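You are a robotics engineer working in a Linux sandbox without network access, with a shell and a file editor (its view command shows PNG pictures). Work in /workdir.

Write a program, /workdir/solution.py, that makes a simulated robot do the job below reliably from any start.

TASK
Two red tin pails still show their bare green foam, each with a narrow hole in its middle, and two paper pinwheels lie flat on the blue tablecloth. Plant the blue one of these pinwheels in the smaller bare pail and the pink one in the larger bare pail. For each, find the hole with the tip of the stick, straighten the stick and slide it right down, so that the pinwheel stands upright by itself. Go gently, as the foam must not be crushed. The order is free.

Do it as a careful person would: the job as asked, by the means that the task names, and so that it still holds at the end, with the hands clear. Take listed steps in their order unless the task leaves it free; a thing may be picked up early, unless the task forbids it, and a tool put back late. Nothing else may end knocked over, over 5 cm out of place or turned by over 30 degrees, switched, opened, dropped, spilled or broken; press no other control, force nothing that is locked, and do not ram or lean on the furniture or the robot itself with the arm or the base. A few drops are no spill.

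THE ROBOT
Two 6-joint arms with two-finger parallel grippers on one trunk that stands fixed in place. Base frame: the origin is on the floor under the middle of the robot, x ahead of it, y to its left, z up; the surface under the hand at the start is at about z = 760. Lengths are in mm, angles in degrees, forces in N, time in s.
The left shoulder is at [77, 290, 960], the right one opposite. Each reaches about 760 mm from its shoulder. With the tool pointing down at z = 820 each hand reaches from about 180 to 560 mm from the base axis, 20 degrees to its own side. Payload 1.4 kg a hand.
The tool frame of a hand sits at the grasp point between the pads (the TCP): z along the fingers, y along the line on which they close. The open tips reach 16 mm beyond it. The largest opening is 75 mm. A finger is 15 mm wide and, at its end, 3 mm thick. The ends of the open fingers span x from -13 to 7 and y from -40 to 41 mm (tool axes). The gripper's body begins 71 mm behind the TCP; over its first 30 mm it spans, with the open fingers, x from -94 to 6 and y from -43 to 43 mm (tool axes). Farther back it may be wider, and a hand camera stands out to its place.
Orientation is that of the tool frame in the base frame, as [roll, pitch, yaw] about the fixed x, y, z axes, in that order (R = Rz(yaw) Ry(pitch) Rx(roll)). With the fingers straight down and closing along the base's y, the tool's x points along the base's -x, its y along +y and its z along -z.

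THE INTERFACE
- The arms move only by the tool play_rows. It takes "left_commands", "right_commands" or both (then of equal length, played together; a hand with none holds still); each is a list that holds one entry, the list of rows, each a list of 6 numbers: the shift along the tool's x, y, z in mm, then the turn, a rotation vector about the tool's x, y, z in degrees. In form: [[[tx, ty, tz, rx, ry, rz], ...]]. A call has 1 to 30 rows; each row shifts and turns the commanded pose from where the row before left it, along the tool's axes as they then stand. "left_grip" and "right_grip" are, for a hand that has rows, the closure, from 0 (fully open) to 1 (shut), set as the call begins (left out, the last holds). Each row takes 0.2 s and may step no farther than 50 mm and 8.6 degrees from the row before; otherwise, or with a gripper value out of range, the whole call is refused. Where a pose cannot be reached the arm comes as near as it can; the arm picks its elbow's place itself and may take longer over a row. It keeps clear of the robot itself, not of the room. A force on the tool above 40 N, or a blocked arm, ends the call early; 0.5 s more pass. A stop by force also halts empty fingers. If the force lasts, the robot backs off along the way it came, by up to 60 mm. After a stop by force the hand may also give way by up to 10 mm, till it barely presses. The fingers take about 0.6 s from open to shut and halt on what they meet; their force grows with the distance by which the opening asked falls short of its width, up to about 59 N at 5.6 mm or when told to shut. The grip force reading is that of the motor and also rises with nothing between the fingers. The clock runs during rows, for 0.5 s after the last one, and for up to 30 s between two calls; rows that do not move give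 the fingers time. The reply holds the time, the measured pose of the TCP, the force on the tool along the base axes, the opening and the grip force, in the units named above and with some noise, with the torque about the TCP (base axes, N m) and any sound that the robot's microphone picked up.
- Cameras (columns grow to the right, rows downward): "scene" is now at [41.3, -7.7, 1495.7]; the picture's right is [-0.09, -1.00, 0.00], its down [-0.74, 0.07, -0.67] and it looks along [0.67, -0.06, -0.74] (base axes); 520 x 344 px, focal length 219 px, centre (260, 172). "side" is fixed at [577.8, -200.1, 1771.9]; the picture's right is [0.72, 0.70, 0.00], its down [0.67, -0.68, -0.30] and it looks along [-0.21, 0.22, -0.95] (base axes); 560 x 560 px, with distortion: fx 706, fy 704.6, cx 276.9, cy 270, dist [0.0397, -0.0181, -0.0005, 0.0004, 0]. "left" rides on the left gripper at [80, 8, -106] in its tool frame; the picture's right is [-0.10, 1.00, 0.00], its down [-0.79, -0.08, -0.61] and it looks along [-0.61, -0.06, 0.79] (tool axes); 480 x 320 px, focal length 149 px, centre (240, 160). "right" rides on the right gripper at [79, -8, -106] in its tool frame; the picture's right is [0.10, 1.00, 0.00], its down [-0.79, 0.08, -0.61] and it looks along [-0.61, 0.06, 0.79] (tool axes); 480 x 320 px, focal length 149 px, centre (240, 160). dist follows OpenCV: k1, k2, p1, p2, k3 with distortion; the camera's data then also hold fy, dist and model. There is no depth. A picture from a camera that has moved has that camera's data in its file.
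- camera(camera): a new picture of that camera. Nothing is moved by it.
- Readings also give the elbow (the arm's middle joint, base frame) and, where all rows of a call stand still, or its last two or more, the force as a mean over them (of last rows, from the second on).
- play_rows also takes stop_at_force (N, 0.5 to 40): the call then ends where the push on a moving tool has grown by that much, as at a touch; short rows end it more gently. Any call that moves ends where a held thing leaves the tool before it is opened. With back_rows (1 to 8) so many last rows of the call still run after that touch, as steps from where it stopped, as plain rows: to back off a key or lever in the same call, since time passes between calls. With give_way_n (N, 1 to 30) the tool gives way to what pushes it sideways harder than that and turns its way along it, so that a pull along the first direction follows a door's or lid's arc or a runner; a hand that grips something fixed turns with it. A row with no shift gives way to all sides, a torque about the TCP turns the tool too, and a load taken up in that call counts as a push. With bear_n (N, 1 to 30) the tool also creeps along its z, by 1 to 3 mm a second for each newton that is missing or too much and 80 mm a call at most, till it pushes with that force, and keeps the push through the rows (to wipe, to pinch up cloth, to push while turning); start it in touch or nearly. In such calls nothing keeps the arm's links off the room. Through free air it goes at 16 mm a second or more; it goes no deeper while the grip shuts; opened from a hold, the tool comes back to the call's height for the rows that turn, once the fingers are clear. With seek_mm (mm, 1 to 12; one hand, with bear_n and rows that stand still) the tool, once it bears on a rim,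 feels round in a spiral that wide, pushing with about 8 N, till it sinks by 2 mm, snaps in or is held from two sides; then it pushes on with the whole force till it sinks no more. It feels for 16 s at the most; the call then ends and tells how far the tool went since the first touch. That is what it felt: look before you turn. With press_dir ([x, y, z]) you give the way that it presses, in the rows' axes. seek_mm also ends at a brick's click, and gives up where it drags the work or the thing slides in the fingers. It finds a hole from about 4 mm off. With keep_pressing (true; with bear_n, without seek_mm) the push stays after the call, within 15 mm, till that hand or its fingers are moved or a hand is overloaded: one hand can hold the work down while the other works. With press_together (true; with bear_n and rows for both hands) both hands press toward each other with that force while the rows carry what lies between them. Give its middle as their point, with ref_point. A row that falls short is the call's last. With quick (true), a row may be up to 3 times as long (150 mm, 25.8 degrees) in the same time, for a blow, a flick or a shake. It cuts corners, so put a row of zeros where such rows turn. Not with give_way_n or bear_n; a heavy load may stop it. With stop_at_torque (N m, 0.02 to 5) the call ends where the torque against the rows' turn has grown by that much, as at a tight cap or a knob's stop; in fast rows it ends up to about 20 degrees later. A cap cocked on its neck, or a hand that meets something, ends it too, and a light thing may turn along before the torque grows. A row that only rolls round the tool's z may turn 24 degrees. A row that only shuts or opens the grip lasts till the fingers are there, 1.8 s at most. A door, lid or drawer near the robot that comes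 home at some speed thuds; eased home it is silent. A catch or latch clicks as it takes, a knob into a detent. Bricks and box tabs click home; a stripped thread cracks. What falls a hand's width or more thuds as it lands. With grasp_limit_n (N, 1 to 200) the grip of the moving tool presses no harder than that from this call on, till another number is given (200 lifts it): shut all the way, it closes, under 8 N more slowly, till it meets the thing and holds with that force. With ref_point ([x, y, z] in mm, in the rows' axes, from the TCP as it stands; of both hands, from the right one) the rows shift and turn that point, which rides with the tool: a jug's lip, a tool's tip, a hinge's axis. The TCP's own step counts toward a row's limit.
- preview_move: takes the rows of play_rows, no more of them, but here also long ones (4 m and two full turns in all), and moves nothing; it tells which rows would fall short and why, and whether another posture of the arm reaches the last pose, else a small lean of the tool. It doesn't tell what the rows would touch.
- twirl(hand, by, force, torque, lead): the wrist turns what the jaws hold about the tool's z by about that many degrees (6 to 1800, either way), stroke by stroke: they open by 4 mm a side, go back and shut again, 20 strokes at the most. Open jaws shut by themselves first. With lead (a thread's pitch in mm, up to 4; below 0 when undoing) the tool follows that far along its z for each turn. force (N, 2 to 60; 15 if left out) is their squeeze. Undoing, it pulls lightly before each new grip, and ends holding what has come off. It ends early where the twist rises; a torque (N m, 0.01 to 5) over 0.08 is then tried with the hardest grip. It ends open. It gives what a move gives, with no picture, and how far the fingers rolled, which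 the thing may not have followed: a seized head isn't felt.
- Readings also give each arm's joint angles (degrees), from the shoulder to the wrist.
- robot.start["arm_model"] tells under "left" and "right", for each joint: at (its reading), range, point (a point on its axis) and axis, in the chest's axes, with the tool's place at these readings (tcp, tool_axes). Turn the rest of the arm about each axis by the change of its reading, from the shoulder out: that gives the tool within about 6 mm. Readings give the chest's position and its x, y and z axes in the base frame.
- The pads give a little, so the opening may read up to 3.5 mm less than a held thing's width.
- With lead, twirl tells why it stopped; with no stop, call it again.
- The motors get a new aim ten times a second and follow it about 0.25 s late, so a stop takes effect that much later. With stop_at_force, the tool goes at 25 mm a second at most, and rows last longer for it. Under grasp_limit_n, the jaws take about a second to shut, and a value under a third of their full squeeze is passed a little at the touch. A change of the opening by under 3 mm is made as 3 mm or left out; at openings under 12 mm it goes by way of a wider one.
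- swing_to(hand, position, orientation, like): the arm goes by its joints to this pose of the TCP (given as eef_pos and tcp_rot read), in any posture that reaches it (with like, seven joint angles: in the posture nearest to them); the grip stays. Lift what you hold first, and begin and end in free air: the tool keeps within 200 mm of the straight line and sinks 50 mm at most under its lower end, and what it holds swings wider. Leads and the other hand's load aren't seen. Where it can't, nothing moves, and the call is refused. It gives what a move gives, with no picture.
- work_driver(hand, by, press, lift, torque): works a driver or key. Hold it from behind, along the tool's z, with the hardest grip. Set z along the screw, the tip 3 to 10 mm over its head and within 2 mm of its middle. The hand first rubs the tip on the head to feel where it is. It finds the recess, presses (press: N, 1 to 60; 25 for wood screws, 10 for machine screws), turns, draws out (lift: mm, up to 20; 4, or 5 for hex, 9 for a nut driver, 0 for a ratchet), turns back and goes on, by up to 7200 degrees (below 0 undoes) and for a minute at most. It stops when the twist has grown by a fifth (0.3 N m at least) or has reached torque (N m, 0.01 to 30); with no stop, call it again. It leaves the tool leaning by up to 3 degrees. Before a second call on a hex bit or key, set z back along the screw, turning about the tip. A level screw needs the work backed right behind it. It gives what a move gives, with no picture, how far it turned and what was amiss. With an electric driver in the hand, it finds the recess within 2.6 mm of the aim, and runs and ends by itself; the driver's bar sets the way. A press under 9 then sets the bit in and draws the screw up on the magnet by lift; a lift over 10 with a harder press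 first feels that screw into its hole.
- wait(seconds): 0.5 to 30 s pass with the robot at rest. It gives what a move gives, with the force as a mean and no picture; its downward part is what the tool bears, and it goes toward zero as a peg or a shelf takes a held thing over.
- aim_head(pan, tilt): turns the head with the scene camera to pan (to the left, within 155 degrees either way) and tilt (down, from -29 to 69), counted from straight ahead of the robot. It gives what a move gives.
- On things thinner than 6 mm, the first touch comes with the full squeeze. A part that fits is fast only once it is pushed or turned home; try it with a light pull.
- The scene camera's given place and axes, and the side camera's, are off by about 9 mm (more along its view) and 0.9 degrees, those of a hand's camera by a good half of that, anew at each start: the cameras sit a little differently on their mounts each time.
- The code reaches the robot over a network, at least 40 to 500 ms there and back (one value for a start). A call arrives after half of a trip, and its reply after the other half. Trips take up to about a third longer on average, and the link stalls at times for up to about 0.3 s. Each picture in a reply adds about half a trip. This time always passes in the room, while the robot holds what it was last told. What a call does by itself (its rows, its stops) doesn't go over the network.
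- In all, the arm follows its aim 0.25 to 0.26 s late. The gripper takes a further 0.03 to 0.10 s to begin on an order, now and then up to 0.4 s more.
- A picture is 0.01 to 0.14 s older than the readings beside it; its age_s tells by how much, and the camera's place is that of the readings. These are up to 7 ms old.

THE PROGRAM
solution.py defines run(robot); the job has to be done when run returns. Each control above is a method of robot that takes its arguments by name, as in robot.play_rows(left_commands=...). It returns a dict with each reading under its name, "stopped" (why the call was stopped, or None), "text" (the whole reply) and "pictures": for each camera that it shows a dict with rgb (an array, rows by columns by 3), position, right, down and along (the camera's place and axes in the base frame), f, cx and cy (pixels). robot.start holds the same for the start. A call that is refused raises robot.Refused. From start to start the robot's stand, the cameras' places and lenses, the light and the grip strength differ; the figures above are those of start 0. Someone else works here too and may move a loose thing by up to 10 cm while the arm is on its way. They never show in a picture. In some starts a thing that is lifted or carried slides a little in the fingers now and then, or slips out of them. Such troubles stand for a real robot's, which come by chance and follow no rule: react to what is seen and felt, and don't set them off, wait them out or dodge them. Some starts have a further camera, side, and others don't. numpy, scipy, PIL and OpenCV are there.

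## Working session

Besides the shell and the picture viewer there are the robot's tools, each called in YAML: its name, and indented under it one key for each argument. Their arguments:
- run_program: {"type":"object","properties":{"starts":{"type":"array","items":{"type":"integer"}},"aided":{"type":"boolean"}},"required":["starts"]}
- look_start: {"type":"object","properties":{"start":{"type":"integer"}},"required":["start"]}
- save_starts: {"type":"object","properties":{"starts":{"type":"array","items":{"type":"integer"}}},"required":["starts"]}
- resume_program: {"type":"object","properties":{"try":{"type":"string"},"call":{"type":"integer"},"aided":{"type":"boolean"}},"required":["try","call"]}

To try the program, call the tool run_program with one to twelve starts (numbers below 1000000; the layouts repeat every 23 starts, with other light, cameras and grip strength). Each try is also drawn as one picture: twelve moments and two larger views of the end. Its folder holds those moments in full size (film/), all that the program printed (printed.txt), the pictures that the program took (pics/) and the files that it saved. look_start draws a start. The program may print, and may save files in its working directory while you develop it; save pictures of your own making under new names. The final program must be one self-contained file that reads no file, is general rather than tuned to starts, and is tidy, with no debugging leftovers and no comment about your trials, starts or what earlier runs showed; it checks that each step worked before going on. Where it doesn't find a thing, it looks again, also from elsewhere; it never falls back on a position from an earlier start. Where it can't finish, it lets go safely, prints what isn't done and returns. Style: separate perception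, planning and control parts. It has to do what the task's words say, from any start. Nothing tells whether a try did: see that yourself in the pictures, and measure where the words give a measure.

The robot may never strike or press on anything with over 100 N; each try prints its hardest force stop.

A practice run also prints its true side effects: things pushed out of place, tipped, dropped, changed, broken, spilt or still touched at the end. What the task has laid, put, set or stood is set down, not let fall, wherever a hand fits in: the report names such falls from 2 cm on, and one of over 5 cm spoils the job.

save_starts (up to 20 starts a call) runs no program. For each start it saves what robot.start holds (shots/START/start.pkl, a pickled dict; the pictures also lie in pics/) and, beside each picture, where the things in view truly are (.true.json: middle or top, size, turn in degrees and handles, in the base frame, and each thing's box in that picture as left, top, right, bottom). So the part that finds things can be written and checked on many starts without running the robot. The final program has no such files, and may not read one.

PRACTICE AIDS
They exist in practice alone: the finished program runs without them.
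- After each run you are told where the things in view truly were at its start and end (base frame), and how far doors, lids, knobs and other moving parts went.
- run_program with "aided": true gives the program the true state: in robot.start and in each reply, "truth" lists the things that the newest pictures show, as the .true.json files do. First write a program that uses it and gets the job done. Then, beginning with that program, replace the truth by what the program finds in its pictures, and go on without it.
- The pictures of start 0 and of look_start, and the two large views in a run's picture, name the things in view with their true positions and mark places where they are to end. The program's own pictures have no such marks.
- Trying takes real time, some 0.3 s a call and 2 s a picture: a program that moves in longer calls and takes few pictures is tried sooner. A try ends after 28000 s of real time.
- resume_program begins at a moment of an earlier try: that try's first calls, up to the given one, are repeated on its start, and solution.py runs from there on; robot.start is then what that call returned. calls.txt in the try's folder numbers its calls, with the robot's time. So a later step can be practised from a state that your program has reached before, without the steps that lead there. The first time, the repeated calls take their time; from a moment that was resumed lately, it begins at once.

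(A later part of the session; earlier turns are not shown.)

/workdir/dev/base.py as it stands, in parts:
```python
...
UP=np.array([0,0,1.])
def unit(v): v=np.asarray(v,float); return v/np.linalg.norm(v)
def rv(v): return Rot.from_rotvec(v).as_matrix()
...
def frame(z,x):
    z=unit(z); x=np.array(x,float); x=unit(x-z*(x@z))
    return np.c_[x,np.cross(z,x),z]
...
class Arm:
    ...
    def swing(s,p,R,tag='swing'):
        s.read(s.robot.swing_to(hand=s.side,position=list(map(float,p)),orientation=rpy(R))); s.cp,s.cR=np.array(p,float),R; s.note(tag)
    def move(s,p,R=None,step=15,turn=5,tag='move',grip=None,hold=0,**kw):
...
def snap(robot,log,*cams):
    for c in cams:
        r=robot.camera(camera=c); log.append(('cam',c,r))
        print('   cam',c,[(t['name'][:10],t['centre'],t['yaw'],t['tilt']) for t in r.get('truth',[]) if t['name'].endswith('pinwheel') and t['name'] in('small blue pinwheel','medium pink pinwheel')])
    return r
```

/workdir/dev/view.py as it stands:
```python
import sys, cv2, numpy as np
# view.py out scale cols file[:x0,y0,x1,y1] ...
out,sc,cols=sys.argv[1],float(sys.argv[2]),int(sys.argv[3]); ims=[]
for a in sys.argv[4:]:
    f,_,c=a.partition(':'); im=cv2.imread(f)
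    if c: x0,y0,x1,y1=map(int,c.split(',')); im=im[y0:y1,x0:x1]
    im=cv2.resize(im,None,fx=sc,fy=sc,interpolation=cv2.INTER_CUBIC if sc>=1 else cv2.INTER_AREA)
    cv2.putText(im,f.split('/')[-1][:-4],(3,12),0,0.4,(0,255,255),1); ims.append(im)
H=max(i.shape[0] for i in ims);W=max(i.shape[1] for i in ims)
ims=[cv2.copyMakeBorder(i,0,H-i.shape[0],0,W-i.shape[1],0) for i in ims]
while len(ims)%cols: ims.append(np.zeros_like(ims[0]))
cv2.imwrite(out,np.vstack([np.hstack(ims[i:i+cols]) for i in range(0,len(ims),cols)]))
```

resume_program:
  try: "005_start0"
  call: 19
  aided: true

```text
start 0: the program ran to its end; ended at 196 s after 78 calls; force stops 0; side effects: pinwheel f is still touched; picture: runs/007_start0/film.png
truly, at the start (base frame, mm): small blue pinwheel middle [382.0, -240.0, 793.0], turned 5.0 degrees; small right foam hole top [550.0, -175.0, 785.0], turned -90.0 degrees; medium pink pinwheel middle [435.0, 251.0, 797.0], turned -172.0 degrees; floral foam block middle [530.0, 90.0, 818.0], turned -88.0 degrees; medium tin pail middle [530.0, 90.0, 831.0], turned -90.0 degrees; right small pinwheel vanes middle [393.0, -372.0, 790.0], turned to 7.3 degrees (shut 0.0, open 360.0); floral foam block middle [550.0, -175.0, 810.0], turned -90.0 degrees; small tin pail middle [550.0, -175.0, 823.0], turned -90.0 degrees; left medium pail handle middle [578.0, 90.0, 828.0], turned to -0.0 degrees (shut 0.0, open 276.0); left medium pinwheel vanes middle [415.0, 392.0, 793.0], turned to 9.2 degrees (shut 0.0, open 360.0); right small pail handle middle [591.0, -175.0, 827.0], turned to -0.0 degrees (shut 0.0, open 266.0)
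truly, at the end (base frame, mm): small blue pinwheel middle [551.0, -172.0, 1003.0], turned 123.0 degrees; medium pink pinwheel middle [435.0, 251.0, 797.0], turned -172.0 degrees; right small pail handle middle [591.0, -175.0, 827.0], turned to -0.0 degrees (shut 0.0, open 266.0); floral foam block middle [554.0, -171.0, 810.0], turned -89.0 degrees; small tin pail middle [550.0, -175.0, 823.0], turned -90.0 degrees; right small pinwheel vanes middle [573.0, -160.0, 1133.0], turned to 13.2 degrees (shut 0.0, open 360.0); floral foam block middle [530.0, 90.0, 818.0], turned -88.0 degrees; medium tin pail middle [530.0, 90.0, 831.0], turned -90.0 degrees; left medium pail handle middle [578.0, 90.0, 828.0], turned to -0.0 degrees (shut 0.0, open 276.0); striped menu card middle [677.0, -454.0, 799.0], turned -121.0 degrees; wrapped lifebuoy biscuit middle [817.0, -387.0, 831.0], turned -122.0 degrees; wrapped sailboat biscuit middle [877.0, -285.0, 831.0], turned -123.0 degrees; wrapped sailboat biscuit middle [816.0, -387.0, 813.0], turned -120.0 degrees; wrapped sailboat biscuit middle [875.0, -285.0, 813.0], turned -123.0 degrees; marshmallow pop middle [923.0, -78.0, 872.0], turned -89.0 degrees; marshmallow pop middle [923.0, -53.0, 868.0], turned -89.0 degrees
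truly, parts that move: right small pinwheel vanes turns from 0 (shut) to 360 (open) degrees: 7.3 at the start, 7.3 to 17.1 on the way, 13.2 at the end; left medium pail handle turns from 0 (shut) to 276 (open) degrees: -0 at the start, -0 to -0 on the way, -0 at the end; left medium pinwheel vanes turns from 0 (shut) to 360 (open) degrees: 9.2 at the start, 9.2 to 9.2 on the way, 9.2 at the end; right small pail handle turns from 0 (shut) to 266 (open) degrees: -0 at the start, -0 to -0 on the way, -0 at the end
-4 0 [ 547.5 -175.9  973. ] [ 548.  -175.9  967.9] [ 549.9 -175.4  967.6] [ 0.3 -0.5  3.6]
-3 0 [ 546.9 -176.2  969.7] [ 548.5 -175.9  967.9] [ 551. -175.  967.] [-0.4 -0.7  4.3]
-2 0 [ 548.3 -175.6  970.4] [ 549.4 -175.1  967.9] [ 551.8 -174.3  966.8] [-0.1  0.3  3.5]
-1 0 [ 548.3 -175.6  970.1] [ 550.  -175.1  968.1] [ 552.6 -174.4  966.9] [0.6 0.5 4. ]
0 0 [ 549.8 -174.4  970.9] [ 550.9 -174.4  967.9] [ 553.  -173.9  966.8] [-0.1  0.4  4.3]
1 0 [ 550.9 -174.3  970.8] [ 552.2 -173.9  967.8] [ 553.8 -173.7  966.9] [-1.3  0.3  2.7]
2 0 [ 551.2 -174.3  970.1] [ 552.9 -173.6  967.8] [ 555.1 -173.3  967.2] [-1.1 -0.1  3.3]
3 0 [ 553.1 -173.8  971.8] [ 554.5 -173.9  967.7] [ 556.2 -173.4  967. ] [-0.5 -1.   2.8]
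4 0 [ 554.1 -173.6  971.1] [ 555.2 -173.7  967.9] [ 557.2 -173.2  966.7] [-0.5 -0.8  3.3]
0 -3 [ 549.9 -176.2  970.6] [ 551.4 -176.   968. ] [ 552.9 -175.5  966.8] [-0.6  0.1  3.9]
0 -2 [ 550.1 -175.4  971.2] [ 551.7 -175.   967.6] [ 553.4 -175.1  966.4] [-1.2  0.2  4. ]
0 -1 [ 551.1 -174.2  971.7] [ 551.2 -173.9  968. ] [ 553.9 -174.3  967.1] [-0.2  0.2  3.2]
0 1 [ 551.1 -173.7  971.5] [ 551.9 -173.5  968. ] [ 554.8 -172.6  967.1] [-1.2 -1.   3.5]
0 2 [ 551.6 -172.6  971.9] [ 552.3 -172.4  968. ] [ 554.9 -171.9  967.7] [-0.1 -0.6  3.1]
0 3 [ 551.5 -171.9  972.2] [ 552.4 -171.6  967.9] [ 554.8 -170.9  967.8] [-0.1 -0.3  3.5]
   cam right [('small blue', [551.0, -172.0, 1004.0], 123.0, 1), ('medium pin', [435.0, 251.0, 797.0], -172.0, 80)]
   cam left [('small blue', [551.0, -172.0, 1003.0], 123.0, 1), ('medium pin', [435.0, 251.0, 797.0], -172.0, 80)]
```

View /workdir/dev/m2.png

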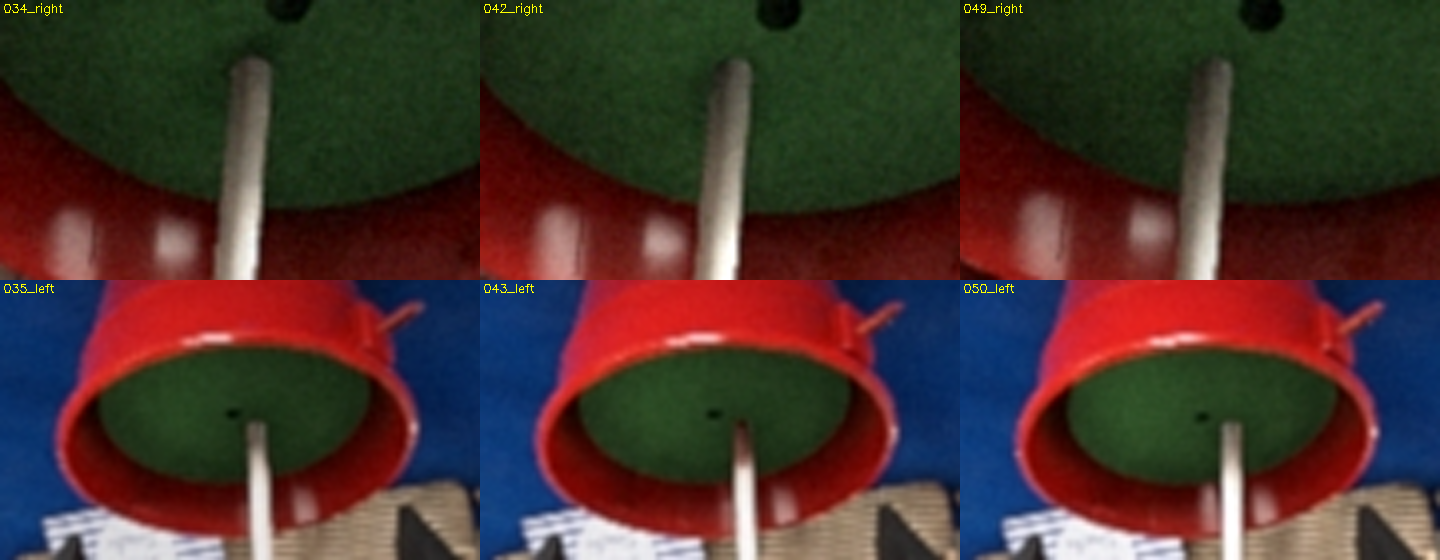

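```bash
cd /workdir; cat > dev/e3.py <<'E'
def run(robot):
    log=[]; L=Arm(robot,'left',log); R=Arm(robot,'right',log)
    p=np.radians(30);a=np.radians(35); V=frame([np.cos(a)*np.cos(p),np.sin(a)*np.cos(p),-np.sin(p)],-UP)
    R.cp,R.cR=np.array([550,-175,985.]),V
    try:
        Ro=frame([0.45,-0.9,-0.1],-UP)
        L.swing(np.array([380,60,1060])-Ro@[80,8,-106],Ro)
        snap(robot,log,'left')
        Ro=frame([0.45,-0.9,0.0],-UP)
        L.swing(np.array([330,0,960])-Ro@[80,8,-106],Ro)
        snap(robot,log,'left')
    except robot.Refused as e: print(e)
    finally:
        pickle.dump(log,open('log.pkl','wb'))
E
cat dev/base.py dev/e3.py > solution.py
```

```text
(no output)
```

resume_program:
  try: "005_start0"
  call: 18

```text
start 0: the program ran to its end; ended at 33 s after 4 calls; force stops 0; side effects: pinwheel f is still touched; picture: runs/008_start0/film.png
truly, at the start (base frame, mm): small blue pinwheel middle [382.0, -240.0, 793.0], turned 5.0 degrees; small right foam hole top [550.0, -175.0, 785.0], turned -90.0 degrees; medium pink pinwheel middle [435.0, 251.0, 797.0], turned -172.0 degrees; floral foam block middle [530.0, 90.0, 818.0], turned -88.0 degrees; medium tin pail middle [530.0, 90.0, 831.0], turned -90.0 degrees; right small pinwheel vanes middle [393.0, -372.0, 790.0], turned to 7.3 degrees (shut 0.0, open 360.0); floral foam block middle [550.0, -175.0, 810.0], turned -90.0 degrees; small tin pail middle [550.0, -175.0, 823.0], turned -90.0 degrees; left medium pail handle middle [578.0, 90.0, 828.0], turned to -0.0 degrees (shut 0.0, open 276.0); left medium pinwheel vanes middle [415.0, 392.0, 793.0], turned to 9.2 degrees (shut 0.0, open 360.0); right small pail handle middle [591.0, -175.0,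 827.0], turned to -0.0 degrees (shut 0.0, open 266.0)
truly, at the end (base frame, mm): small blue pinwheel middle [549.0, -176.0, 1021.0], turned 124.0 degrees; small right foam hole top [550.0, -175.0, 785.0], turned -90.0 degrees; medium pink pinwheel middle [435.0, 251.0, 797.0], turned -172.0 degrees; right small pinwheel vanes middle [571.0, -163.0, 1151.0], turned to 8.6 degrees (shut 0.0, open 360.0); right small pail handle middle [591.0, -175.0, 827.0], turned to -0.0 degrees (shut 0.0, open 266.0); floral foam block middle [550.0, -175.0, 810.0], turned -90.0 degrees; small tin pail middle [550.0, -175.0, 823.0], turned -90.0 degrees; left medium pail handle middle [578.0, 90.0, 828.0], turned to -0.0 degrees (shut 0.0, open 276.0); floral foam block middle [530.0, 90.0, 818.0], turned -88.0 degrees; medium tin pail middle [530.0, 90.0, 831.0], turned -90.0 degrees; striped menu card middle [677.0, -454.0, 799.0], turned -121.0 degrees; wrapped lifebuoy biscuit middle [817.0, -387.0, 831.0], turned -122.0 degrees; wrapped sailboat biscuit middle [877.0, -285.0, 831.0], turned -123.0 degrees; wrapped sailboat biscuit middle [816.0, -387.0, 813.0], turned -120.0 degrees; marshmallow pop middle [923.0, -78.0, 872.0], turned -89.0 degrees; wrapped sailboat biscuit middle [875.0, -285.0, 813.0], turned -123.0 degrees
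truly, parts that move: right small pinwheel vanes turns from 0 (shut) to 360 (open) degrees: 7.3 at the start, 6.8 to 8.6 on the way, 8.6 at the end; left medium pail handle turns from 0 (shut) to 276 (open) degrees: -0 at the start, -0 to -0 on the way, -0 at the end; left medium pinwheel vanes turns from 0 (shut) to 360 (open) degrees: 9.2 at the start, 9.2 to 9.2 on the way, 9.2 at the end; right small pail handle turns from 0 (shut) to 266 (open) degrees: -0 at the start, -0 to -0 on the way, -0 at the end
swing    t  30.9 p[ 424.5  -43.3 1136.2] e[-0.95 -1.7  -7.07] lag[ 0.13  0.49  0.2   0.37 -0.28  0.11] f[-1.7  0.8  0.1] o75.0 
   cam left []
solution.py:72: UserWarning: Gimbal lock detected. Setting third angle to zero since it is not possible to uniquely determine all angles.
  L.swing(np.array([330,0,960])-Ro@[80,8,-106],Ro)
swing    t  32.5 p[ 371.4  -98.5 1045. ] e[-1.15  0.11 -5.  ] lag[ 0.22  0.33  0.69 -0.78  0.48  0.26] f[ 2.2 -1.5  1.9] o75.0 
   cam left []
```

```bash
cd /workdir; P=runs/008_start0/pics; python3 dev/view.py dev/m.png 1.7 2 $P/*left.png
```

```text
(no output)
```

View /workdir/dev/m.png

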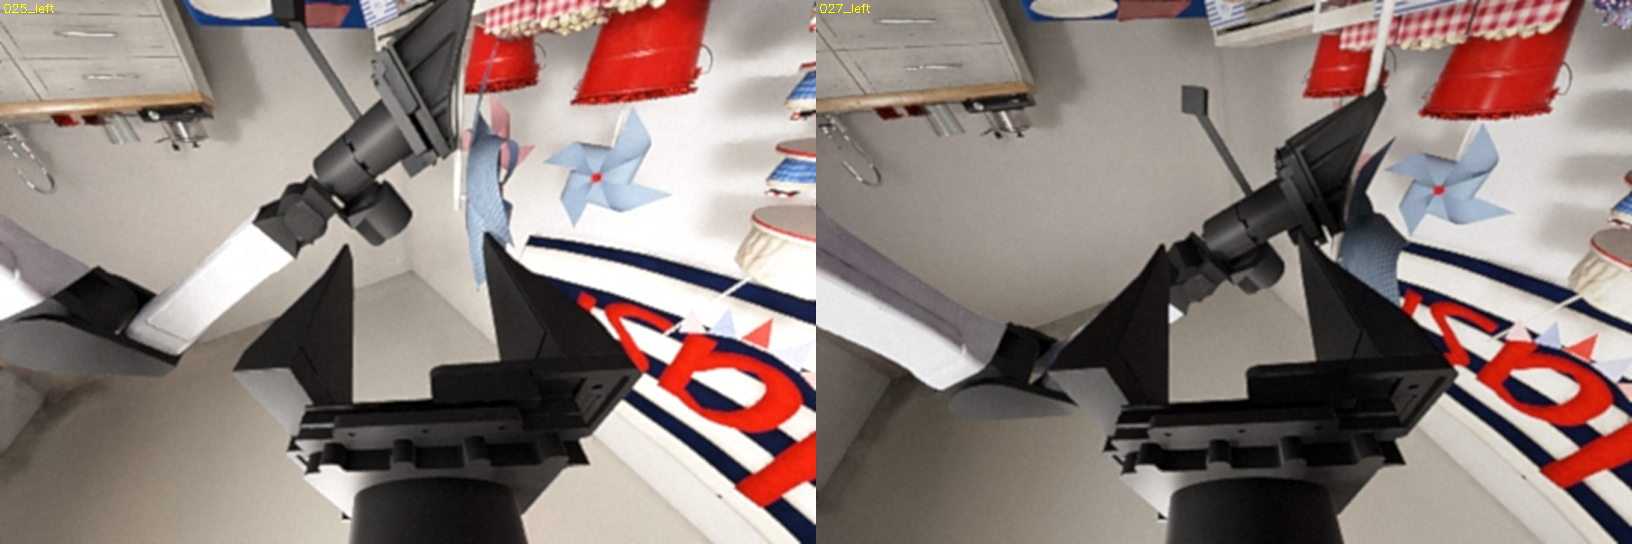

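```bash
cd /workdir; cat > dev/e4.py <<'E'
KNOWN={}
def upd(r):
    for t in r.get('truth',[]):
        n=t['name']
        if n=='floral foam block': n+=' big' if t['size'][0]>150 else ' small'
        KNOWN[n]=t
def stick(n,v):
    t,w=KNOWN[n],KNOWN[v]; c=np.array(t['centre']); ax=np.array(w['axis'])
    u=unit(np.array(w['pivot'])-11*ax-c); return c-u*t['size'][2]/2,u
def run(robot):
    log=[]; L=Arm(robot,'left',log); R=Arm(robot,'right',log); upd(robot.start)
    D=frame([0,0,-1],[-1,0,0]); park={L:[250,430,1010],R:[250,-430,1010]}
    def note(s,tag):
        upd(s.r); s.log.append((tag,s.side,s.cp.copy(),s.cR.copy(),s.r))
        cur=[(KNOWN[n]['centre'],KNOWN[n]['tilt']) for n in('medium pink pinwheel','small blue pinwheel','floral foam block big','floral foam block small') if n in KNOWN]
        print(f"{tag:7s} t{s.r['clock']:.0f} p{s.p} o{s.open}",str(cur).replace('.0','').replace(' ',''),s.r['stopped'] or '')
    Arm.note=note
    def shot(tag,*cams):
        for c in cams:
            r=robot.camera(camera=c); upd(r); log.append(('cam',c,r,tag,dict(KNOWN)))
    try:
        L.swing(park[L],D); R.swing(park[R],D); robot.aim_head(pan=0,tilt=55); shot('survey','scene')
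        for A,O,n,v,f,roll,yaw,az in((L,R,'medium pink pinwheel','left medium pinwheel vanes','floral foam block big',14,-15,250),(R,L,'small blue pinwheel','right small pinwheel vanes','floral foam block small',0,30,135)):
            p=np.radians(28)
            def grasp():
                tip,u=stick(n,v); nn=rv(u*np.radians(-roll))@unit(UP-u*(u@UP)); z=-nn*np.cos(p)-u*np.sin(p); return tip+100*u,frame(z,-u),u
            g,G,u=grasp(); z=G[:,2]
            A.swing(g-z*170,G,'hover'); shot('h1',A.side)
            g,G,u=grasp(); z=G[:,2]
            A.move(g-z*140+[-50,0,0],G,tag='h2'); shot('h2',A.side)
            g,G,u=grasp(); z=G[:,2]
            A.move(g-z*50,G,grip=0.45,tag='near'); shot('near',A.side)
            g,G,u=grasp(); z=G[:,2]
            A.move(g-[0,0,2],G,step=8,tag='at'); shot('at',A.side)
            A.move(A.cp,grip=1,hold=5,tag='shut'); shot('shut',A.side)
            away=np.array([-20,55,0]) if A is L else np.zeros(3)
            A.move(g+away*0.6+[0,0,35],step=8,tag='lift'); A.move(g+away+[0,0,150],step=12,tag='lift'); shot('lift',A.side)
            a=np.radians(yaw); V=frame([np.cos(a)*np.cos(p),np.sin(a)*np.cos(p),-np.sin(p)],-UP)
            mid=g+away+[0,0,250]
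            A.move(mid,V,tag='turn'); shot('turn',A.side,'scene')
            if A.open>4:
                h=np.array(KNOWN[f]['centre']); h[2]=KNOWN[f]['foot_top_z'][1]
                A.move(h+[0,0,175],V,tag='over'); shot('over',A.side)
                b=np.radians(az); e=np.array([np.cos(b),np.sin(b),0]); Ro=frame(-e*0.5-UP,e)
                try: O.swing(h+e*250+UP*170-Ro@[80,8,-106],Ro,'obs')
                except robot.Refused as ex: print(ex)
                shot('over',O.side)
                for hh in (25,10):
                    tip,u=stick(n,v); h=np.array(KNOWN[f]['centre']); h[2]=KNOWN[f]['foot_top_z'][1]
                    A.move(A.cp+h+UP*hh-tip,V,tag='hov',step=5); shot('hov%d'%hh,A.side,O.side)
                O.swing(park[O],D,'park')
                A.move(h+[0,0,175],V,tag='over'); A.move(mid,V,tag='back'); A.move(g+away+[0,0,150],G,tag='back')
                A.move(g+away*0.6+[0,0,35],tag='back'); A.move(g,step=6,tag='back')
            A.move(A.cp,grip=0.4,hold=4,tag='open'); A.move(A.cp-A.cR[:,2]*100,tag='up'); A.swing(park[A],D,'park'); shot('survey','scene')
    except robot.Refused as ex: print(ex)
    finally:
        pickle.dump(log,open('log.pkl','wb'))
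        print('\n'*1500)
E
cat dev/base.py dev/e4.py > solution.py
```

```text
(no output)
```

run_program:
  starts: [1,2,3,4,5,6]
  aided: true

```text
start 1: the program ran to its end; ended at 105 s after 76 calls; force stops 0; side effects: none; picture: runs/009_start1/film.png
truly, at the start (base frame, mm): small blue pinwheel middle [482.0, -240.0, 793.0], turned 5.0 degrees; medium pink pinwheel middle [535.0, 251.0, 797.0], turned -172.0 degrees; medium left foam hole top [630.0, 90.0, 785.0], turned -88.0 degrees; right small pinwheel vanes middle [493.0, -372.0, 790.0], turned to 7.3 degrees (shut 0.0, open 360.0); floral foam block middle [630.0, 90.0, 818.0], turned -88.0 degrees; medium tin pail middle [630.0, 90.0, 831.0], turned -90.0 degrees; left medium pinwheel vanes middle [515.0, 392.0, 793.0], turned to 9.2 degrees (shut 0.0, open 360.0); left medium pail handle middle [678.0, 90.0, 828.0], turned to -0.0 degrees (shut 0.0, open 276.0)
truly, at the end (base frame, mm): small blue pinwheel middle [484.0, -236.0, 793.0], turned 8.0 degrees; medium pink pinwheel middle [533.0, 250.0, 797.0], turned -171.0 degrees; medium left foam hole top [630.0, 90.0, 785.0], turned -88.0 degrees; right small pinwheel vanes middle [502.0, -367.0, 790.0], turned to 10.4 degrees (shut 0.0, open 360.0); left medium pinwheel vanes middle [512.0, 391.0, 793.0], turned to 9.3 degrees (shut 0.0, open 360.0)
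truly, parts that move: right small pinwheel vanes turns from 0 (shut) to 360 (open) degrees: 7.3 at the start, 6.5 to 10.5 on the way, 10.4 at the end; left medium pinwheel vanes turns from 0 (shut) to 360 (open) degrees: 9.2 at the start, 7.1 to 9.3 on the way, 9.3 at the end; left medium pail handle turns from 0 (shut) to 276 (open) degrees: -0 at the start, -0 to -0 on the way, -0 at the end; right small pail handle turns from 0 (shut) to 266 (open) degrees: -0 at the start, -0 to -0 on the way, -0 at the end
3),([630,90,818],0),([650,-175,810],0)] 
over    t86 p[ 648.8 -175.  1017.5] o6.7 [([533,250,797],80),([655,-171,1047],4),([630,90,818],0),([650,-175,810],0)] 
back    t89 p[ 479.1 -197.  1031.5] o6.7 [([533,250,797],80),([485,-195,1063],4),([630,90,818],0),([650,-175,810],0)] 
back    t95 p[ 476.3 -196.5  936. ] o6.7 [([533,250,797],80),([481,-236,940],79),([630,90,818],0),([650,-175,810],0)] 
back    t97 p[ 479.2 -196.6  823. ] o6.7 [([533,250,797],80),([484,-236,828],79),([630,90,818],0),([650,-175,810],0)] 
back    t99 p[ 479.7 -196.7  788.6] o6.7 [([533,250,797],80),([484,-236,793],80),([630,90,818],0),([650,-175,810],0)] 
open    t101 p[ 479.6 -196.9  788.1] o44.6 [([533,250,797],80),([484,-236,793],80),([630,90,818],0),([650,-175,810],0)] 
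up      t103 p[ 476.2 -226.6  870.9] o44.6 [([533,250,797],80),([484,-236,793],80),([630,90,818],0),([650,-175,810],0)] 
park    t104 p[ 252.6 -430.4 1009.4] o44.6 [([533,250,797],80),([484,-236,793],80),([630,90,818],0),([650,-175,810],0)]

start 2: the program ran to its end; ended at 101 s after 76 calls; force stops 0; side effects: none; picture: runs/009_start2/film.png
truly, at the start (base frame, mm): small blue pinwheel middle [432.0, -240.0, 793.0], turned 5.0 degrees; medium pink pinwheel middle [485.0, 251.0, 797.0], turned -172.0 degrees; right small pinwheel vanes middle [443.0, -372.0, 790.0], turned to 7.3 degrees (shut 0.0, open 360.0); floral foam block middle [580.0, 90.0, 818.0], turned -88.0 degrees; medium tin pail middle [580.0, 90.0, 831.0], turned -90.0 degrees; left medium pinwheel vanes middle [465.0, 392.0, 793.0], turned to 9.2 degrees (shut 0.0, open 360.0); left medium pail handle middle [628.0, 90.0, 828.0], turned to -0.0 degrees (shut 0.0, open 276.0); side plate middle [480.0, -740.0, 770.0], turned -90.0 degrees
truly, at the end (base frame, mm): small blue pinwheel middle [433.0, -238.0, 793.0], turned 3.0 degrees; medium pink pinwheel middle [491.0, 253.0, 797.0], turned -174.0 degrees; right small pinwheel vanes middle [440.0, -371.0, 790.0], turned to 5.6 degrees (shut 0.0, open 360.0); left medium pinwheel vanes middle [476.0, 394.0, 793.0], turned to 10.8 degrees (shut 0.0, open 360.0)
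truly, parts that move: right small pinwheel vanes turns from 0 (shut) to 360 (open) degrees: 7.3 at the start, 4.8 to 9.7 on the way, 5.6 at the end; left medium pinwheel vanes turns from 0 (shut) to 360 (open) degrees: 9.2 at the start, 6.5 to 10.8 on the way, 10.8 at the end; left medium pail handle turns from 0 (shut) to 276 (open) degrees: -0 at the start, -0 to -0 on the way, -0 at the end; right small pail handle turns from 0 (shut) to 266 (open) degrees: -0 at the start, -0 to -0 on the way, -0 at the end
8),([580,90,818],0),([600,-175,810],0)] 
over    t83 p[ 599.9 -175.7 1016.7] o6.2 [([491,253,797],80),([601,-171,1060],10),([580,90,818],0),([600,-175,810],0)] 
back    t86 p[ 432.9 -195.8 1035.4] o6.2 [([491,253,797],80),([433,-195,1081],8),([580,90,818],0),([600,-175,810],0)] 
back    t92 p[ 427.1 -196.5  936.1] o6.2 [([491,253,797],80),([430,-238,939],86),([580,90,818],0),([600,-175,810],0)] 
back    t94 p[ 430.2 -197.4  823.8] o6.2 [([491,253,797],80),([433,-239,827],86),([580,90,818],0),([600,-175,810],0)] 
back    t96 p[ 433.  -197.   792.2] o6.2 [([491,253,797],80),([436,-239,799],82),([580,90,818],0),([600,-175,810],0)] 
open    t98 p[ 431.5 -197.2  789.1] o45.4 [([491,253,797],80),([433,-238,793],80),([580,90,818],0),([600,-175,810],0)] 
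up      t100 p[ 427.3 -227.6  872.4] o45.4 [([491,253,797],80),([433,-238,793],80),([580,90,818],0),([600,-175,810],0)] 
park    t101 p[ 252.8 -430.2 1008.8] o45.4 [([491,253,797],80),([433,-238,793],80),([580,90,818],0),([600,-175,810],0)]

start 3: the program ran to its end; ended at 107 s after 76 calls; force stops 0; side effects: none; picture: runs/009_start3/film.png
truly, at the start (base frame, mm): small blue pinwheel middle [382.0, -240.0, 793.0], turned 5.0 degrees; medium pink pinwheel middle [435.0, 251.0, 797.0], turned -172.0 degrees; floral foam block middle [530.0, 90.0, 818.0], turned -88.0 degrees; medium tin pail middle [530.0, 90.0, 831.0], turned -90.0 degrees; floral foam block middle [550.0, -175.0, 810.0], turned -90.0 degrees; small tin pail middle [550.0, -175.0, 823.0], turned -90.0 degrees; right small pinwheel vanes middle [393.0, -372.0, 790.0], turned to 7.3 degrees (shut 0.0, open 360.0); left medium pail handle middle [578.0, 90.0, 828.0], turned to -0.0 degrees (shut 0.0, open 276.0); right small pail handle middle [591.0, -175.0, 827.0], turned to -0.0 degrees (shut 0.0, open 266.0); left medium pinwheel vanes middle [415.0, 392.0, 793.0], turned to 9.2 degrees (shut 0.0, open 360.0)
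truly, at the end (base frame, mm): small blue pinwheel middle [386.0, -238.0, 793.0], turned 7.0 degrees; medium pink pinwheel middle [436.0, 251.0, 797.0], turned -172.0 degrees; right small pinwheel vanes middle [402.0, -370.0, 790.0], turned to 8.5 degrees (shut 0.0, open 360.0); left medium pinwheel vanes middle [417.0, 392.0, 793.0], turned to 9.1 degrees (shut 0.0, open 360.0); side plate middle [430.0, 740.0, 770.0], turned -90.0 degrees; floral foam block middle [550.0, -175.0, 810.0], turned -90.0 degrees; small tin pail middle [550.0, -175.0, 823.0], turned -90.0 degrees; side plate middle [430.0, -740.0, 770.0], turned -90.0 degrees
truly, parts that move: right small pinwheel vanes turns from 0 (shut) to 360 (open) degrees: 7.3 at the start, 6.6 to 8.5 on the way, 8.5 at the end; left medium pail handle turns from 0 (shut) to 276 (open) degrees: -0 at the start, -0 to -0 on the way, -0 at the end; right small pail handle turns from 0 (shut) to 266 (open) degrees: -0 at the start, -0 to -0 on the way, -0 at the end; left medium pinwheel vanes turns from 0 (shut) to 360 (open) degrees: 9.2 at the start, 7.6 to 9.2 on the way, 9.1 at the end
,([530,90,818],0),([550,-175,810],0)] 
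over    t89 p[ 550.4 -175.8 1017.2] o5.9 [([436,251,797],80),([555,-176,1041],9),([530,90,818],0),([550,-175,810],0)] 
back    t92 p[ 380.8 -196.4 1033.7] o5.9 [([436,251,797],80),([386,-201,1058],7),([530,90,818],0),([550,-175,810],0)] 
back    t98 p[ 375.8 -195.9  934. ] o5.9 [([436,251,797],80),([381,-237,942],79),([530,90,818],0),([550,-175,810],0)] 
back    t100 p[ 380.1 -196.6  821.9] o5.9 [([436,251,797],80),([385,-238,830],79),([530,90,818],0),([550,-175,810],0)] 
back    t102 p[ 380.  -196.3  786.7] o5.9 [([436,251,797],80),([385,-238,795],79),([530,90,818],0),([550,-175,810],0)] 
open    t104 p[ 380.2 -196.2  786.6] o44.8 [([436,251,797],80),([386,-238,793],80),([530,90,818],0),([550,-175,810],0)] 
up      t106 p[ 377.6 -226.   874. ] o44.8 [([436,251,797],80),([386,-238,793],80),([530,90,818],0),([550,-175,810],0)] 
park    t107 p[ 250.  -429.1 1006.4] o44.8 [([436,251,797],80),([386,-238,793],80),([530,90,818],0),([550,-175,810],0)]

start 4: the program ran to its end; ended at 112 s after 76 calls; force stops 0; side effects: none; picture: runs/009_start4/film.png
truly, at the start (base frame, mm): small blue pinwheel middle [482.0, -240.0, 793.0], turned 5.0 degrees; medium pink pinwheel middle [535.0, 251.0, 797.0], turned -172.0 degrees; right small pinwheel vanes middle [493.0, -372.0, 790.0], turned to 7.3 degrees (shut 0.0, open 360.0); floral foam block middle [630.0, 90.0, 818.0], turned -88.0 degrees; medium tin pail middle [630.0, 90.0, 831.0], turned -90.0 degrees; left medium pinwheel vanes middle [515.0, 392.0, 793.0], turned to 9.2 degrees (shut 0.0, open 360.0)
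truly, at the end (base frame, mm): small blue pinwheel middle [480.0, -236.0, 793.0], turned 5.0 degrees; medium pink pinwheel middle [537.0, 253.0, 797.0], turned -176.0 degrees; right small pinwheel vanes middle [493.0, -368.0, 790.0], turned to 10.6 degrees (shut 0.0, open 360.0); left medium pinwheel vanes middle [528.0, 396.0, 793.0], turned to 21.5 degrees (shut 0.0, open 360.0)
truly, parts that move: right small pinwheel vanes turns from 0 (shut) to 360 (open) degrees: 7.3 at the start, 7.3 to 10.7 on the way, 10.6 at the end; left medium pinwheel vanes turns from 0 (shut) to 360 (open) degrees: 9.2 at the start, 9.2 to 21.5 on the way, 21.5 at the end; left medium pail handle turns from 0 (shut) to 276 (open) degrees: -0 at the start, -0 to -0 on the way, -0 at the end; right small pail handle turns from 0 (shut) to 266 (open) degrees: -0 at the start, -0 to -0 on the way, -0 at the end
([630,90,818],0),([650,-175,810],0)] 
over    t93 p[ 650.1 -177.7 1012.9] o6.7 [([537,253,797],80),([642,-172,1075],4),([630,90,818],0),([650,-175,810],0)] 
back    t96 p[ 481.  -197.9 1035.5] o6.7 [([537,253,797],80),([472,-193,1100],6),([630,90,818],0),([650,-175,810],0)] 
back    t102 p[ 476.  -195.9  936. ] o6.7 [([537,253,797],80),([477,-236,941],80),([630,90,818],0),([650,-175,810],0)] 
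back    t104 p[ 478.7 -196.5  823. ] o6.7 [([537,253,797],80),([480,-236,829],80),([630,90,818],0),([650,-175,810],0)] 
back    t106 p[ 479.1 -196.7  787.8] o6.7 [([537,253,797],80),([481,-236,794],80),([630,90,818],0),([650,-175,810],0)] 
open    t108 p[ 479.  -196.7  787.5] o44.6 [([537,253,797],80),([480,-236,793],80),([630,90,818],0),([650,-175,810],0)] 
up      t110 p[ 476.7 -225.8  871.6] o44.6 [([537,253,797],80),([480,-236,793],80),([630,90,818],0),([650,-175,810],0)] 
park    t112 p[ 254.1 -430.9 1008.1] o44.6 [([537,253,797],80),([480,-236,793],80),([630,90,818],0),([650,-175,810],0)]

start 5: the program ran to its end; ended at 112 s after 76 calls; force stops 0; side effects: none; picture: runs/009_start5/film.png
truly, at the start (base frame, mm): small blue pinwheel middle [432.0, -240.0, 793.0], turned 5.0 degrees; medium pink pinwheel middle [485.0, 251.0, 797.0], turned -172.0 degrees; right small pinwheel vanes middle [443.0, -372.0, 790.0], turned to 7.3 degrees (shut 0.0, open 360.0); floral foam block middle [580.0, 90.0, 818.0], turned -88.0 degrees; medium tin pail middle [580.0, 90.0, 831.0], turned -90.0 degrees; left medium pinwheel vanes middle [465.0, 392.0, 793.0], turned to 9.2 degrees (shut 0.0, open 360.0); left medium pail handle middle [628.0, 90.0, 828.0], turned to -0.0 degrees (shut 0.0, open 276.0); side plate middle [480.0, -740.0, 770.0], turned -90.0 degrees
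truly, at the end (base frame, mm): small blue pinwheel middle [435.0, -234.0, 793.0], turned 3.0 degrees; medium pink pinwheel middle [486.0, 251.0, 797.0], turned -172.0 degrees; right small pinwheel vanes middle [441.0, -367.0, 790.0], turned to 7.0 degrees (shut 0.0, open 360.0); left medium pinwheel vanes middle [467.0, 393.0, 793.0], turned to 9.7 degrees (shut 0.0, open 360.0); side plate middle [480.0, -740.0, 770.0], turned -90.0 degrees
truly, parts that move: right small pinwheel vanes turns from 0 (shut) to 360 (open) degrees: 7.3 at the start, 6.7 to 14.4 on the way, 7 at the end; left medium pinwheel vanes turns from 0 (shut) to 360 (open) degrees: 9.2 at the start, 7.9 to 9.7 on the way, 9.7 at the end; left medium pail handle turns from 0 (shut) to 276 (open) degrees: -0 at the start, -0 to -0 on the way, -0 at the end; right small pail handle turns from 0 (shut) to 266 (open) degrees: -0 at the start, -0 to -0 on the way, -0 at the end
([580,90,818],0),([600,-175,810],0)] 
over    t92 p[ 600.8 -176.9 1018.8] o6.7 [([486,251,797],80),([598,-173,1077],1),([580,90,818],0),([600,-175,810],0)] 
back    t96 p[ 432.4 -195.8 1037.2] o6.7 [([486,251,797],80),([427,-190,1096],1),([580,90,818],0),([600,-175,810],0)] 
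back    t102 p[ 426.3 -194.9  935.6] o6.7 [([486,251,797],80),([428,-235,935],85),([580,90,818],0),([600,-175,810],0)] 
back    t104 p[ 429.5 -195.2  823.4] o6.7 [([486,251,797],80),([431,-236,824],85),([580,90,818],0),([600,-175,810],0)] 
back    t106 p[ 433.8 -194.7  794.1] o6.7 [([486,251,797],80),([436,-236,797],82),([580,90,818],0),([600,-175,810],0)] 
open    t108 p[ 430.8 -195.3  791. ] o44.8 [([486,251,797],80),([435,-234,793],80),([580,90,818],0),([600,-175,810],0)] 
up      t110 p[ 428.3 -225.   873.5] o44.8 [([486,251,797],80),([435,-234,793],80),([580,90,818],0),([600,-175,810],0)] 
park    t111 p[ 251.4 -430.  1006.2] o44.8 [([486,251,797],80),([435,-234,793],80),([580,90,818],0),([600,-175,810],0)]

start 6: the program ran to its end; ended at 132 s after 76 calls; force stops 0; side effects: none; picture: runs/009_start6/film.png
truly, at the start (base frame, mm): small blue pinwheel middle [382.0, -240.0, 793.0], turned 5.0 degrees; medium pink pinwheel middle [435.0, 251.0, 797.0], turned -172.0 degrees; medium left foam hole top [530.0, 90.0, 785.0], turned -88.0 degrees; right small pinwheel vanes middle [393.0, -372.0, 790.0], turned to 7.3 degrees (shut 0.0, open 360.0); floral foam block middle [530.0, 90.0, 818.0], turned -88.0 degrees; medium tin pail middle [530.0, 90.0, 831.0], turned -90.0 degrees; left medium pail handle middle [578.0, 90.0, 828.0], turned to -0.0 degrees (shut 0.0, open 276.0); left medium pinwheel vanes middle [415.0, 392.0, 793.0], turned to 9.2 degrees (shut 0.0, open 360.0); side plate middle [430.0, -740.0, 770.0], turned -90.0 degrees; floral foam block middle [550.0, -175.0, 810.0], turned -90.0 degrees
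truly, at the end (base frame, mm): small blue pinwheel middle [381.0, -238.0, 793.0], turned 6.0 degrees; medium pink pinwheel middle [433.0, 252.0, 797.0], turned -171.0 degrees; medium left foam hole top [530.0, 90.0, 785.0], turned -88.0 degrees; left medium pinwheel vanes middle [410.0, 393.0, 793.0], turned to 9.0 degrees (shut 0.0, open 360.0); right small pinwheel vanes middle [396.0, -370.0, 790.0], turned to 8.3 degrees (shut 0.0, open 360.0); side plate middle [430.0, -740.0, 770.0], turned -90.0 degrees; side plate middle [430.0, 740.0, 770.0], turned -90.0 degrees; floral foam block middle [550.0, -175.0, 810.0], turned -90.0 degrees; small tin pail middle [550.0, -175.0, 823.0], turned -90.0 degrees
truly, parts that move: right small pinwheel vanes turns from 0 (shut) to 360 (open) degrees: 7.3 at the start, 6.5 to 8.7 on the way, 8.3 at the end; left medium pail handle turns from 0 (shut) to 276 (open) degrees: -0 at the start, -0 to -0 on the way, -0 at the end; left medium pinwheel vanes turns from 0 (shut) to 360 (open) degrees: 9.2 at the start, 8.1 to 9.2 on the way, 9 at the end; right small pail handle turns from 0 (shut) to 266 (open) degrees: -0 at the start, -0 to -0 on the way, -0 at the end
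530,90,818],0),([550,-175,810],0)] 
over    t111 p[ 550.1 -174.4 1019.1] o6.4 [([433,252,797],80),([547,-170,1068],3),([530,90,818],0),([550,-175,810],0)] 
back    t114 p[ 381.8 -197.3 1037.4] o6.4 [([433,252,797],80),([377,-196,1087],3),([530,90,818],0),([550,-175,810],0)] 
back    t121 p[ 377.3 -195.7  935.6] o6.4 [([433,252,797],80),([379,-236,944],79),([530,90,818],0),([550,-175,810],0)] 
back    t123 p[ 378.6 -195.9  822.6] o6.4 [([433,252,797],80),([381,-236,831],79),([530,90,818],0),([550,-175,810],0)] 
back    t125 p[ 379.6 -196.8  786.9] o6.4 [([433,252,797],80),([382,-237,795],79),([530,90,818],0),([550,-175,810],0)] 
open    t127 p[ 379.1 -196.9  786.4] o44.5 [([433,252,797],80),([381,-238,793],80),([530,90,818],0),([550,-175,810],0)] 
up      t130 p[ 378.7 -226.8  875.3] o44.5 [([433,252,797],80),([381,-238,793],80),([530,90,818],0),([550,-175,810],0)] 
park    t132 p[ 250.5 -429.3 1006.4] o44.5 [([433,252,797],80),([381,-238,793],80),([530,90,818],0),([550,-175,810],0)]
```

```bash
cd /workdir; cat > dev/a1.py <<'E'
import sys; sys.path.insert(0,'dev')
from base import *
for s in range(1,7):
    log=pickle.load(open(f'runs/009_start{s}/log.pkl','rb')); last={}; out=[]
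    for e in log:
        if e[0]!='cam': last[e[1]]=e[4]; cur=e[1] if e[0] not in('obs','park') else cur if 'cur' in dir() else e[1]; continue
        tag,K=e[3],e[4]
        if tag in('shut','lift','turn','hov10') and e[1]==cur:
            n,v=('medium pink pinwheel','left medium pinwheel vanes') if cur=='left' else ('small blue pinwheel','right small pinwheel vanes')
            c=np.array(K[n]['centre']); u=unit(np.array(K[v]['pivot'])-11*np.array(K[v]['axis'])-c); tip=c-u*K[n]['size'][2]/2
            r=last[cur]; p=np.array(r[cur+'_eef_pos']); R=Rot.from_euler('xyz',r[cur+'_tcp_rot'],degrees=True).as_matrix()
            t=R.T@(tip-p); d=R.T@-u
            out.append(f"{tag}{np.round(t).astype(int)} p{np.degrees(np.arctan2(d[2],d[0])):.0f} y{np.degrees(d[1]):.0f}")
    print(s,' | '.join(out[:4])); print(' ',' | '.join(out[4:]))
E
python3 dev/a1.py
cat > dev/pics.py <<'E'
import pickle,sys,cv2,numpy as np
def load(run):
    return [(e[3],e[1],e[2]['pictures'][e[1]],e[4]) for e in pickle.load(open(f'/workdir/runs/{run}/log.pkl','rb')) if e[0]=='cam']
def sheet(ims,cols,out='/workdir/dev/m.png',sc=1):
    ims=[cv2.resize(np.ascontiguousarray(i),None,fx=sc,fy=sc,interpolation=cv2.INTER_CUBIC if sc>=1 else cv2.INTER_AREA) for i in ims]
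    H=max(i.shape[0] for i in ims);W=max(i.shape[1] for i in ims)
    ims=[cv2.copyMakeBorder(i,0,H-i.shape[0],0,W-i.shape[1],0) for i in ims]
    while len(ims)%cols: ims.append(np.zeros_like(ims[0]))
    cv2.imwrite(out,np.vstack([np.hstack(ims[i:i+cols]) for i in range(0,len(ims),cols)])[...,::-1])
E
cd dev; python3 -c "
from pics import *
ims=[]
for s in range(1,7):
    ims+=[p['rgb'][:170,90:390] for t,c,p,K in load(f'009_start{s}') if t=='hov10']
sheet(ims,4,sc=1.2)"
```

```text
1 shut[89  4 47] p28 y1 | lift[91  3 49] p28 y1 | turn[86  0 48] p30 y1 | hov10[87  3 48] p29 y1
  shut[89 -4 52] p28 y-2 | lift[89 -4 52] p28 y-2 | turn[101  -3  53] p25 y-1 | hov10[101  -3  50] p24 y-1
2 shut[90  9 46] p27 y3 | lift[92  8 48] p27 y3 | turn[87  3 52] p29 y3 | hov10[90  7 53] p29 y3
  shut[90  5 48] p28 y2 | lift[94  3 39] p22 y2 | turn[96  6 30] p20 y1 | hov10[96  8 29] p20 y1
3 shut[89  4 47] p28 y2 | lift[90  5 47] p28 y2 | turn[93  5 38] p25 y2 | hov10[92  4 39] p26 y2
  shut[88 -2 48] p28 y-2 | lift[90 -2 48] p28 y-2 | turn[113  -5  42] p21 y-0 | hov10[113  -6  40] p20 y-0
4 shut[90  9 47] p28 y3 | lift[96  9 41] p23 y3 | turn[102   6  45] p23 y2 | hov10[105  13  45] p22 y3
  shut[90 -4 50] p28 y-1 | lift[91 -5 51] p28 y-1 | turn[69  0 43] p32 y-4 | hov10[69  2 43] p32 y-4
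5 shut[89  3 48] p28 y1 | lift[92  4 49] p28 y1 | turn[98  3 52] p28 y0 | hov10[99 10 54] p27 y1
  shut[89  5 50] p28 y3 | lift[93  4 44] p23 y2 | turn[76  8 41] p28 y-1 | hov10[77  4 38] p28 y-1
6 shut[88 -1 49] p29 y-0 | lift[90  1 50] p28 y-0 | turn[97 -1 48] p27 y-1 | hov10[97  3 46] p27 y0
  shut[90 -5 48] p28 y-2 | lift[90 -5 49] p28 y-2 | turn[85 -4 43] p28 y-3 | hov10[86 -3 41] p27 y-3
```

View /workdir/dev/m.png

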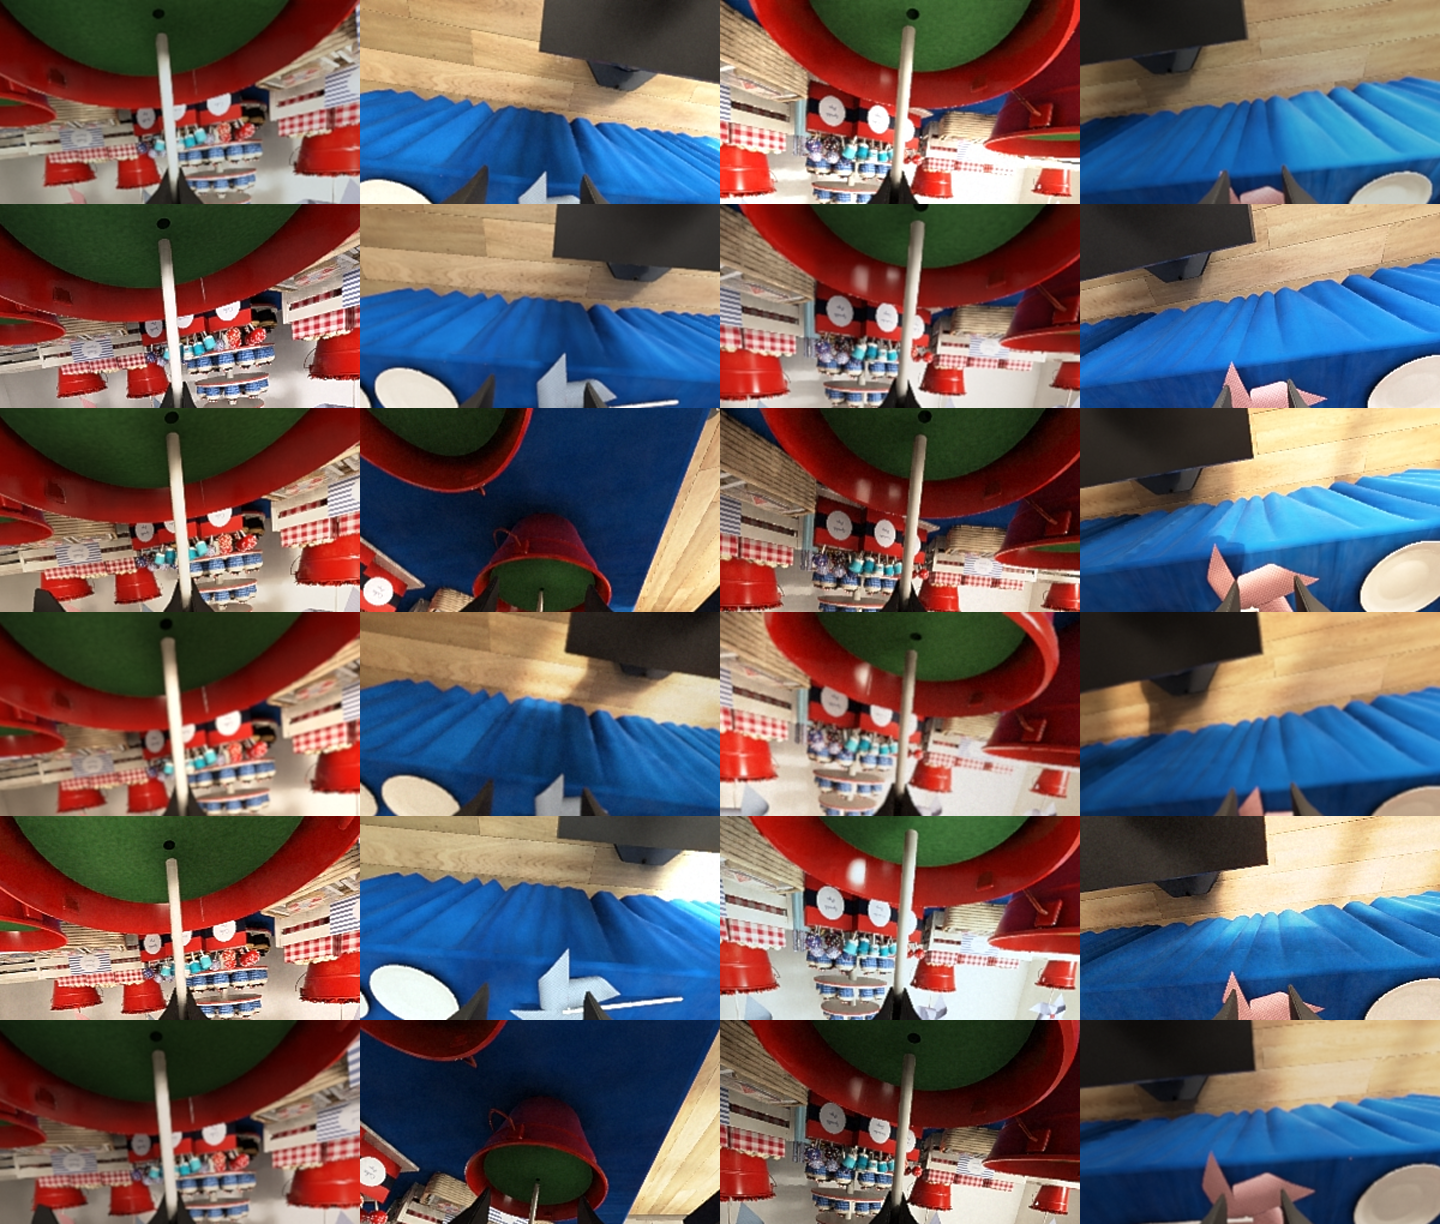

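```bash
cd /workdir/dev; python3 -c "
from pics import *
ims=[]
for s in range(1,7):
    for side in('left','right'):
        P=[p['rgb'][:200,215:265] for t,c,p,K in load(f'009_start{s}') if t in('shut','lift','turn') and c==side]
        ims.append(np.hstack(P+[np.zeros((200,8,3),np.uint8)]))
sheet(ims,6,sc=1.5)"
```

```text
(no output)
```

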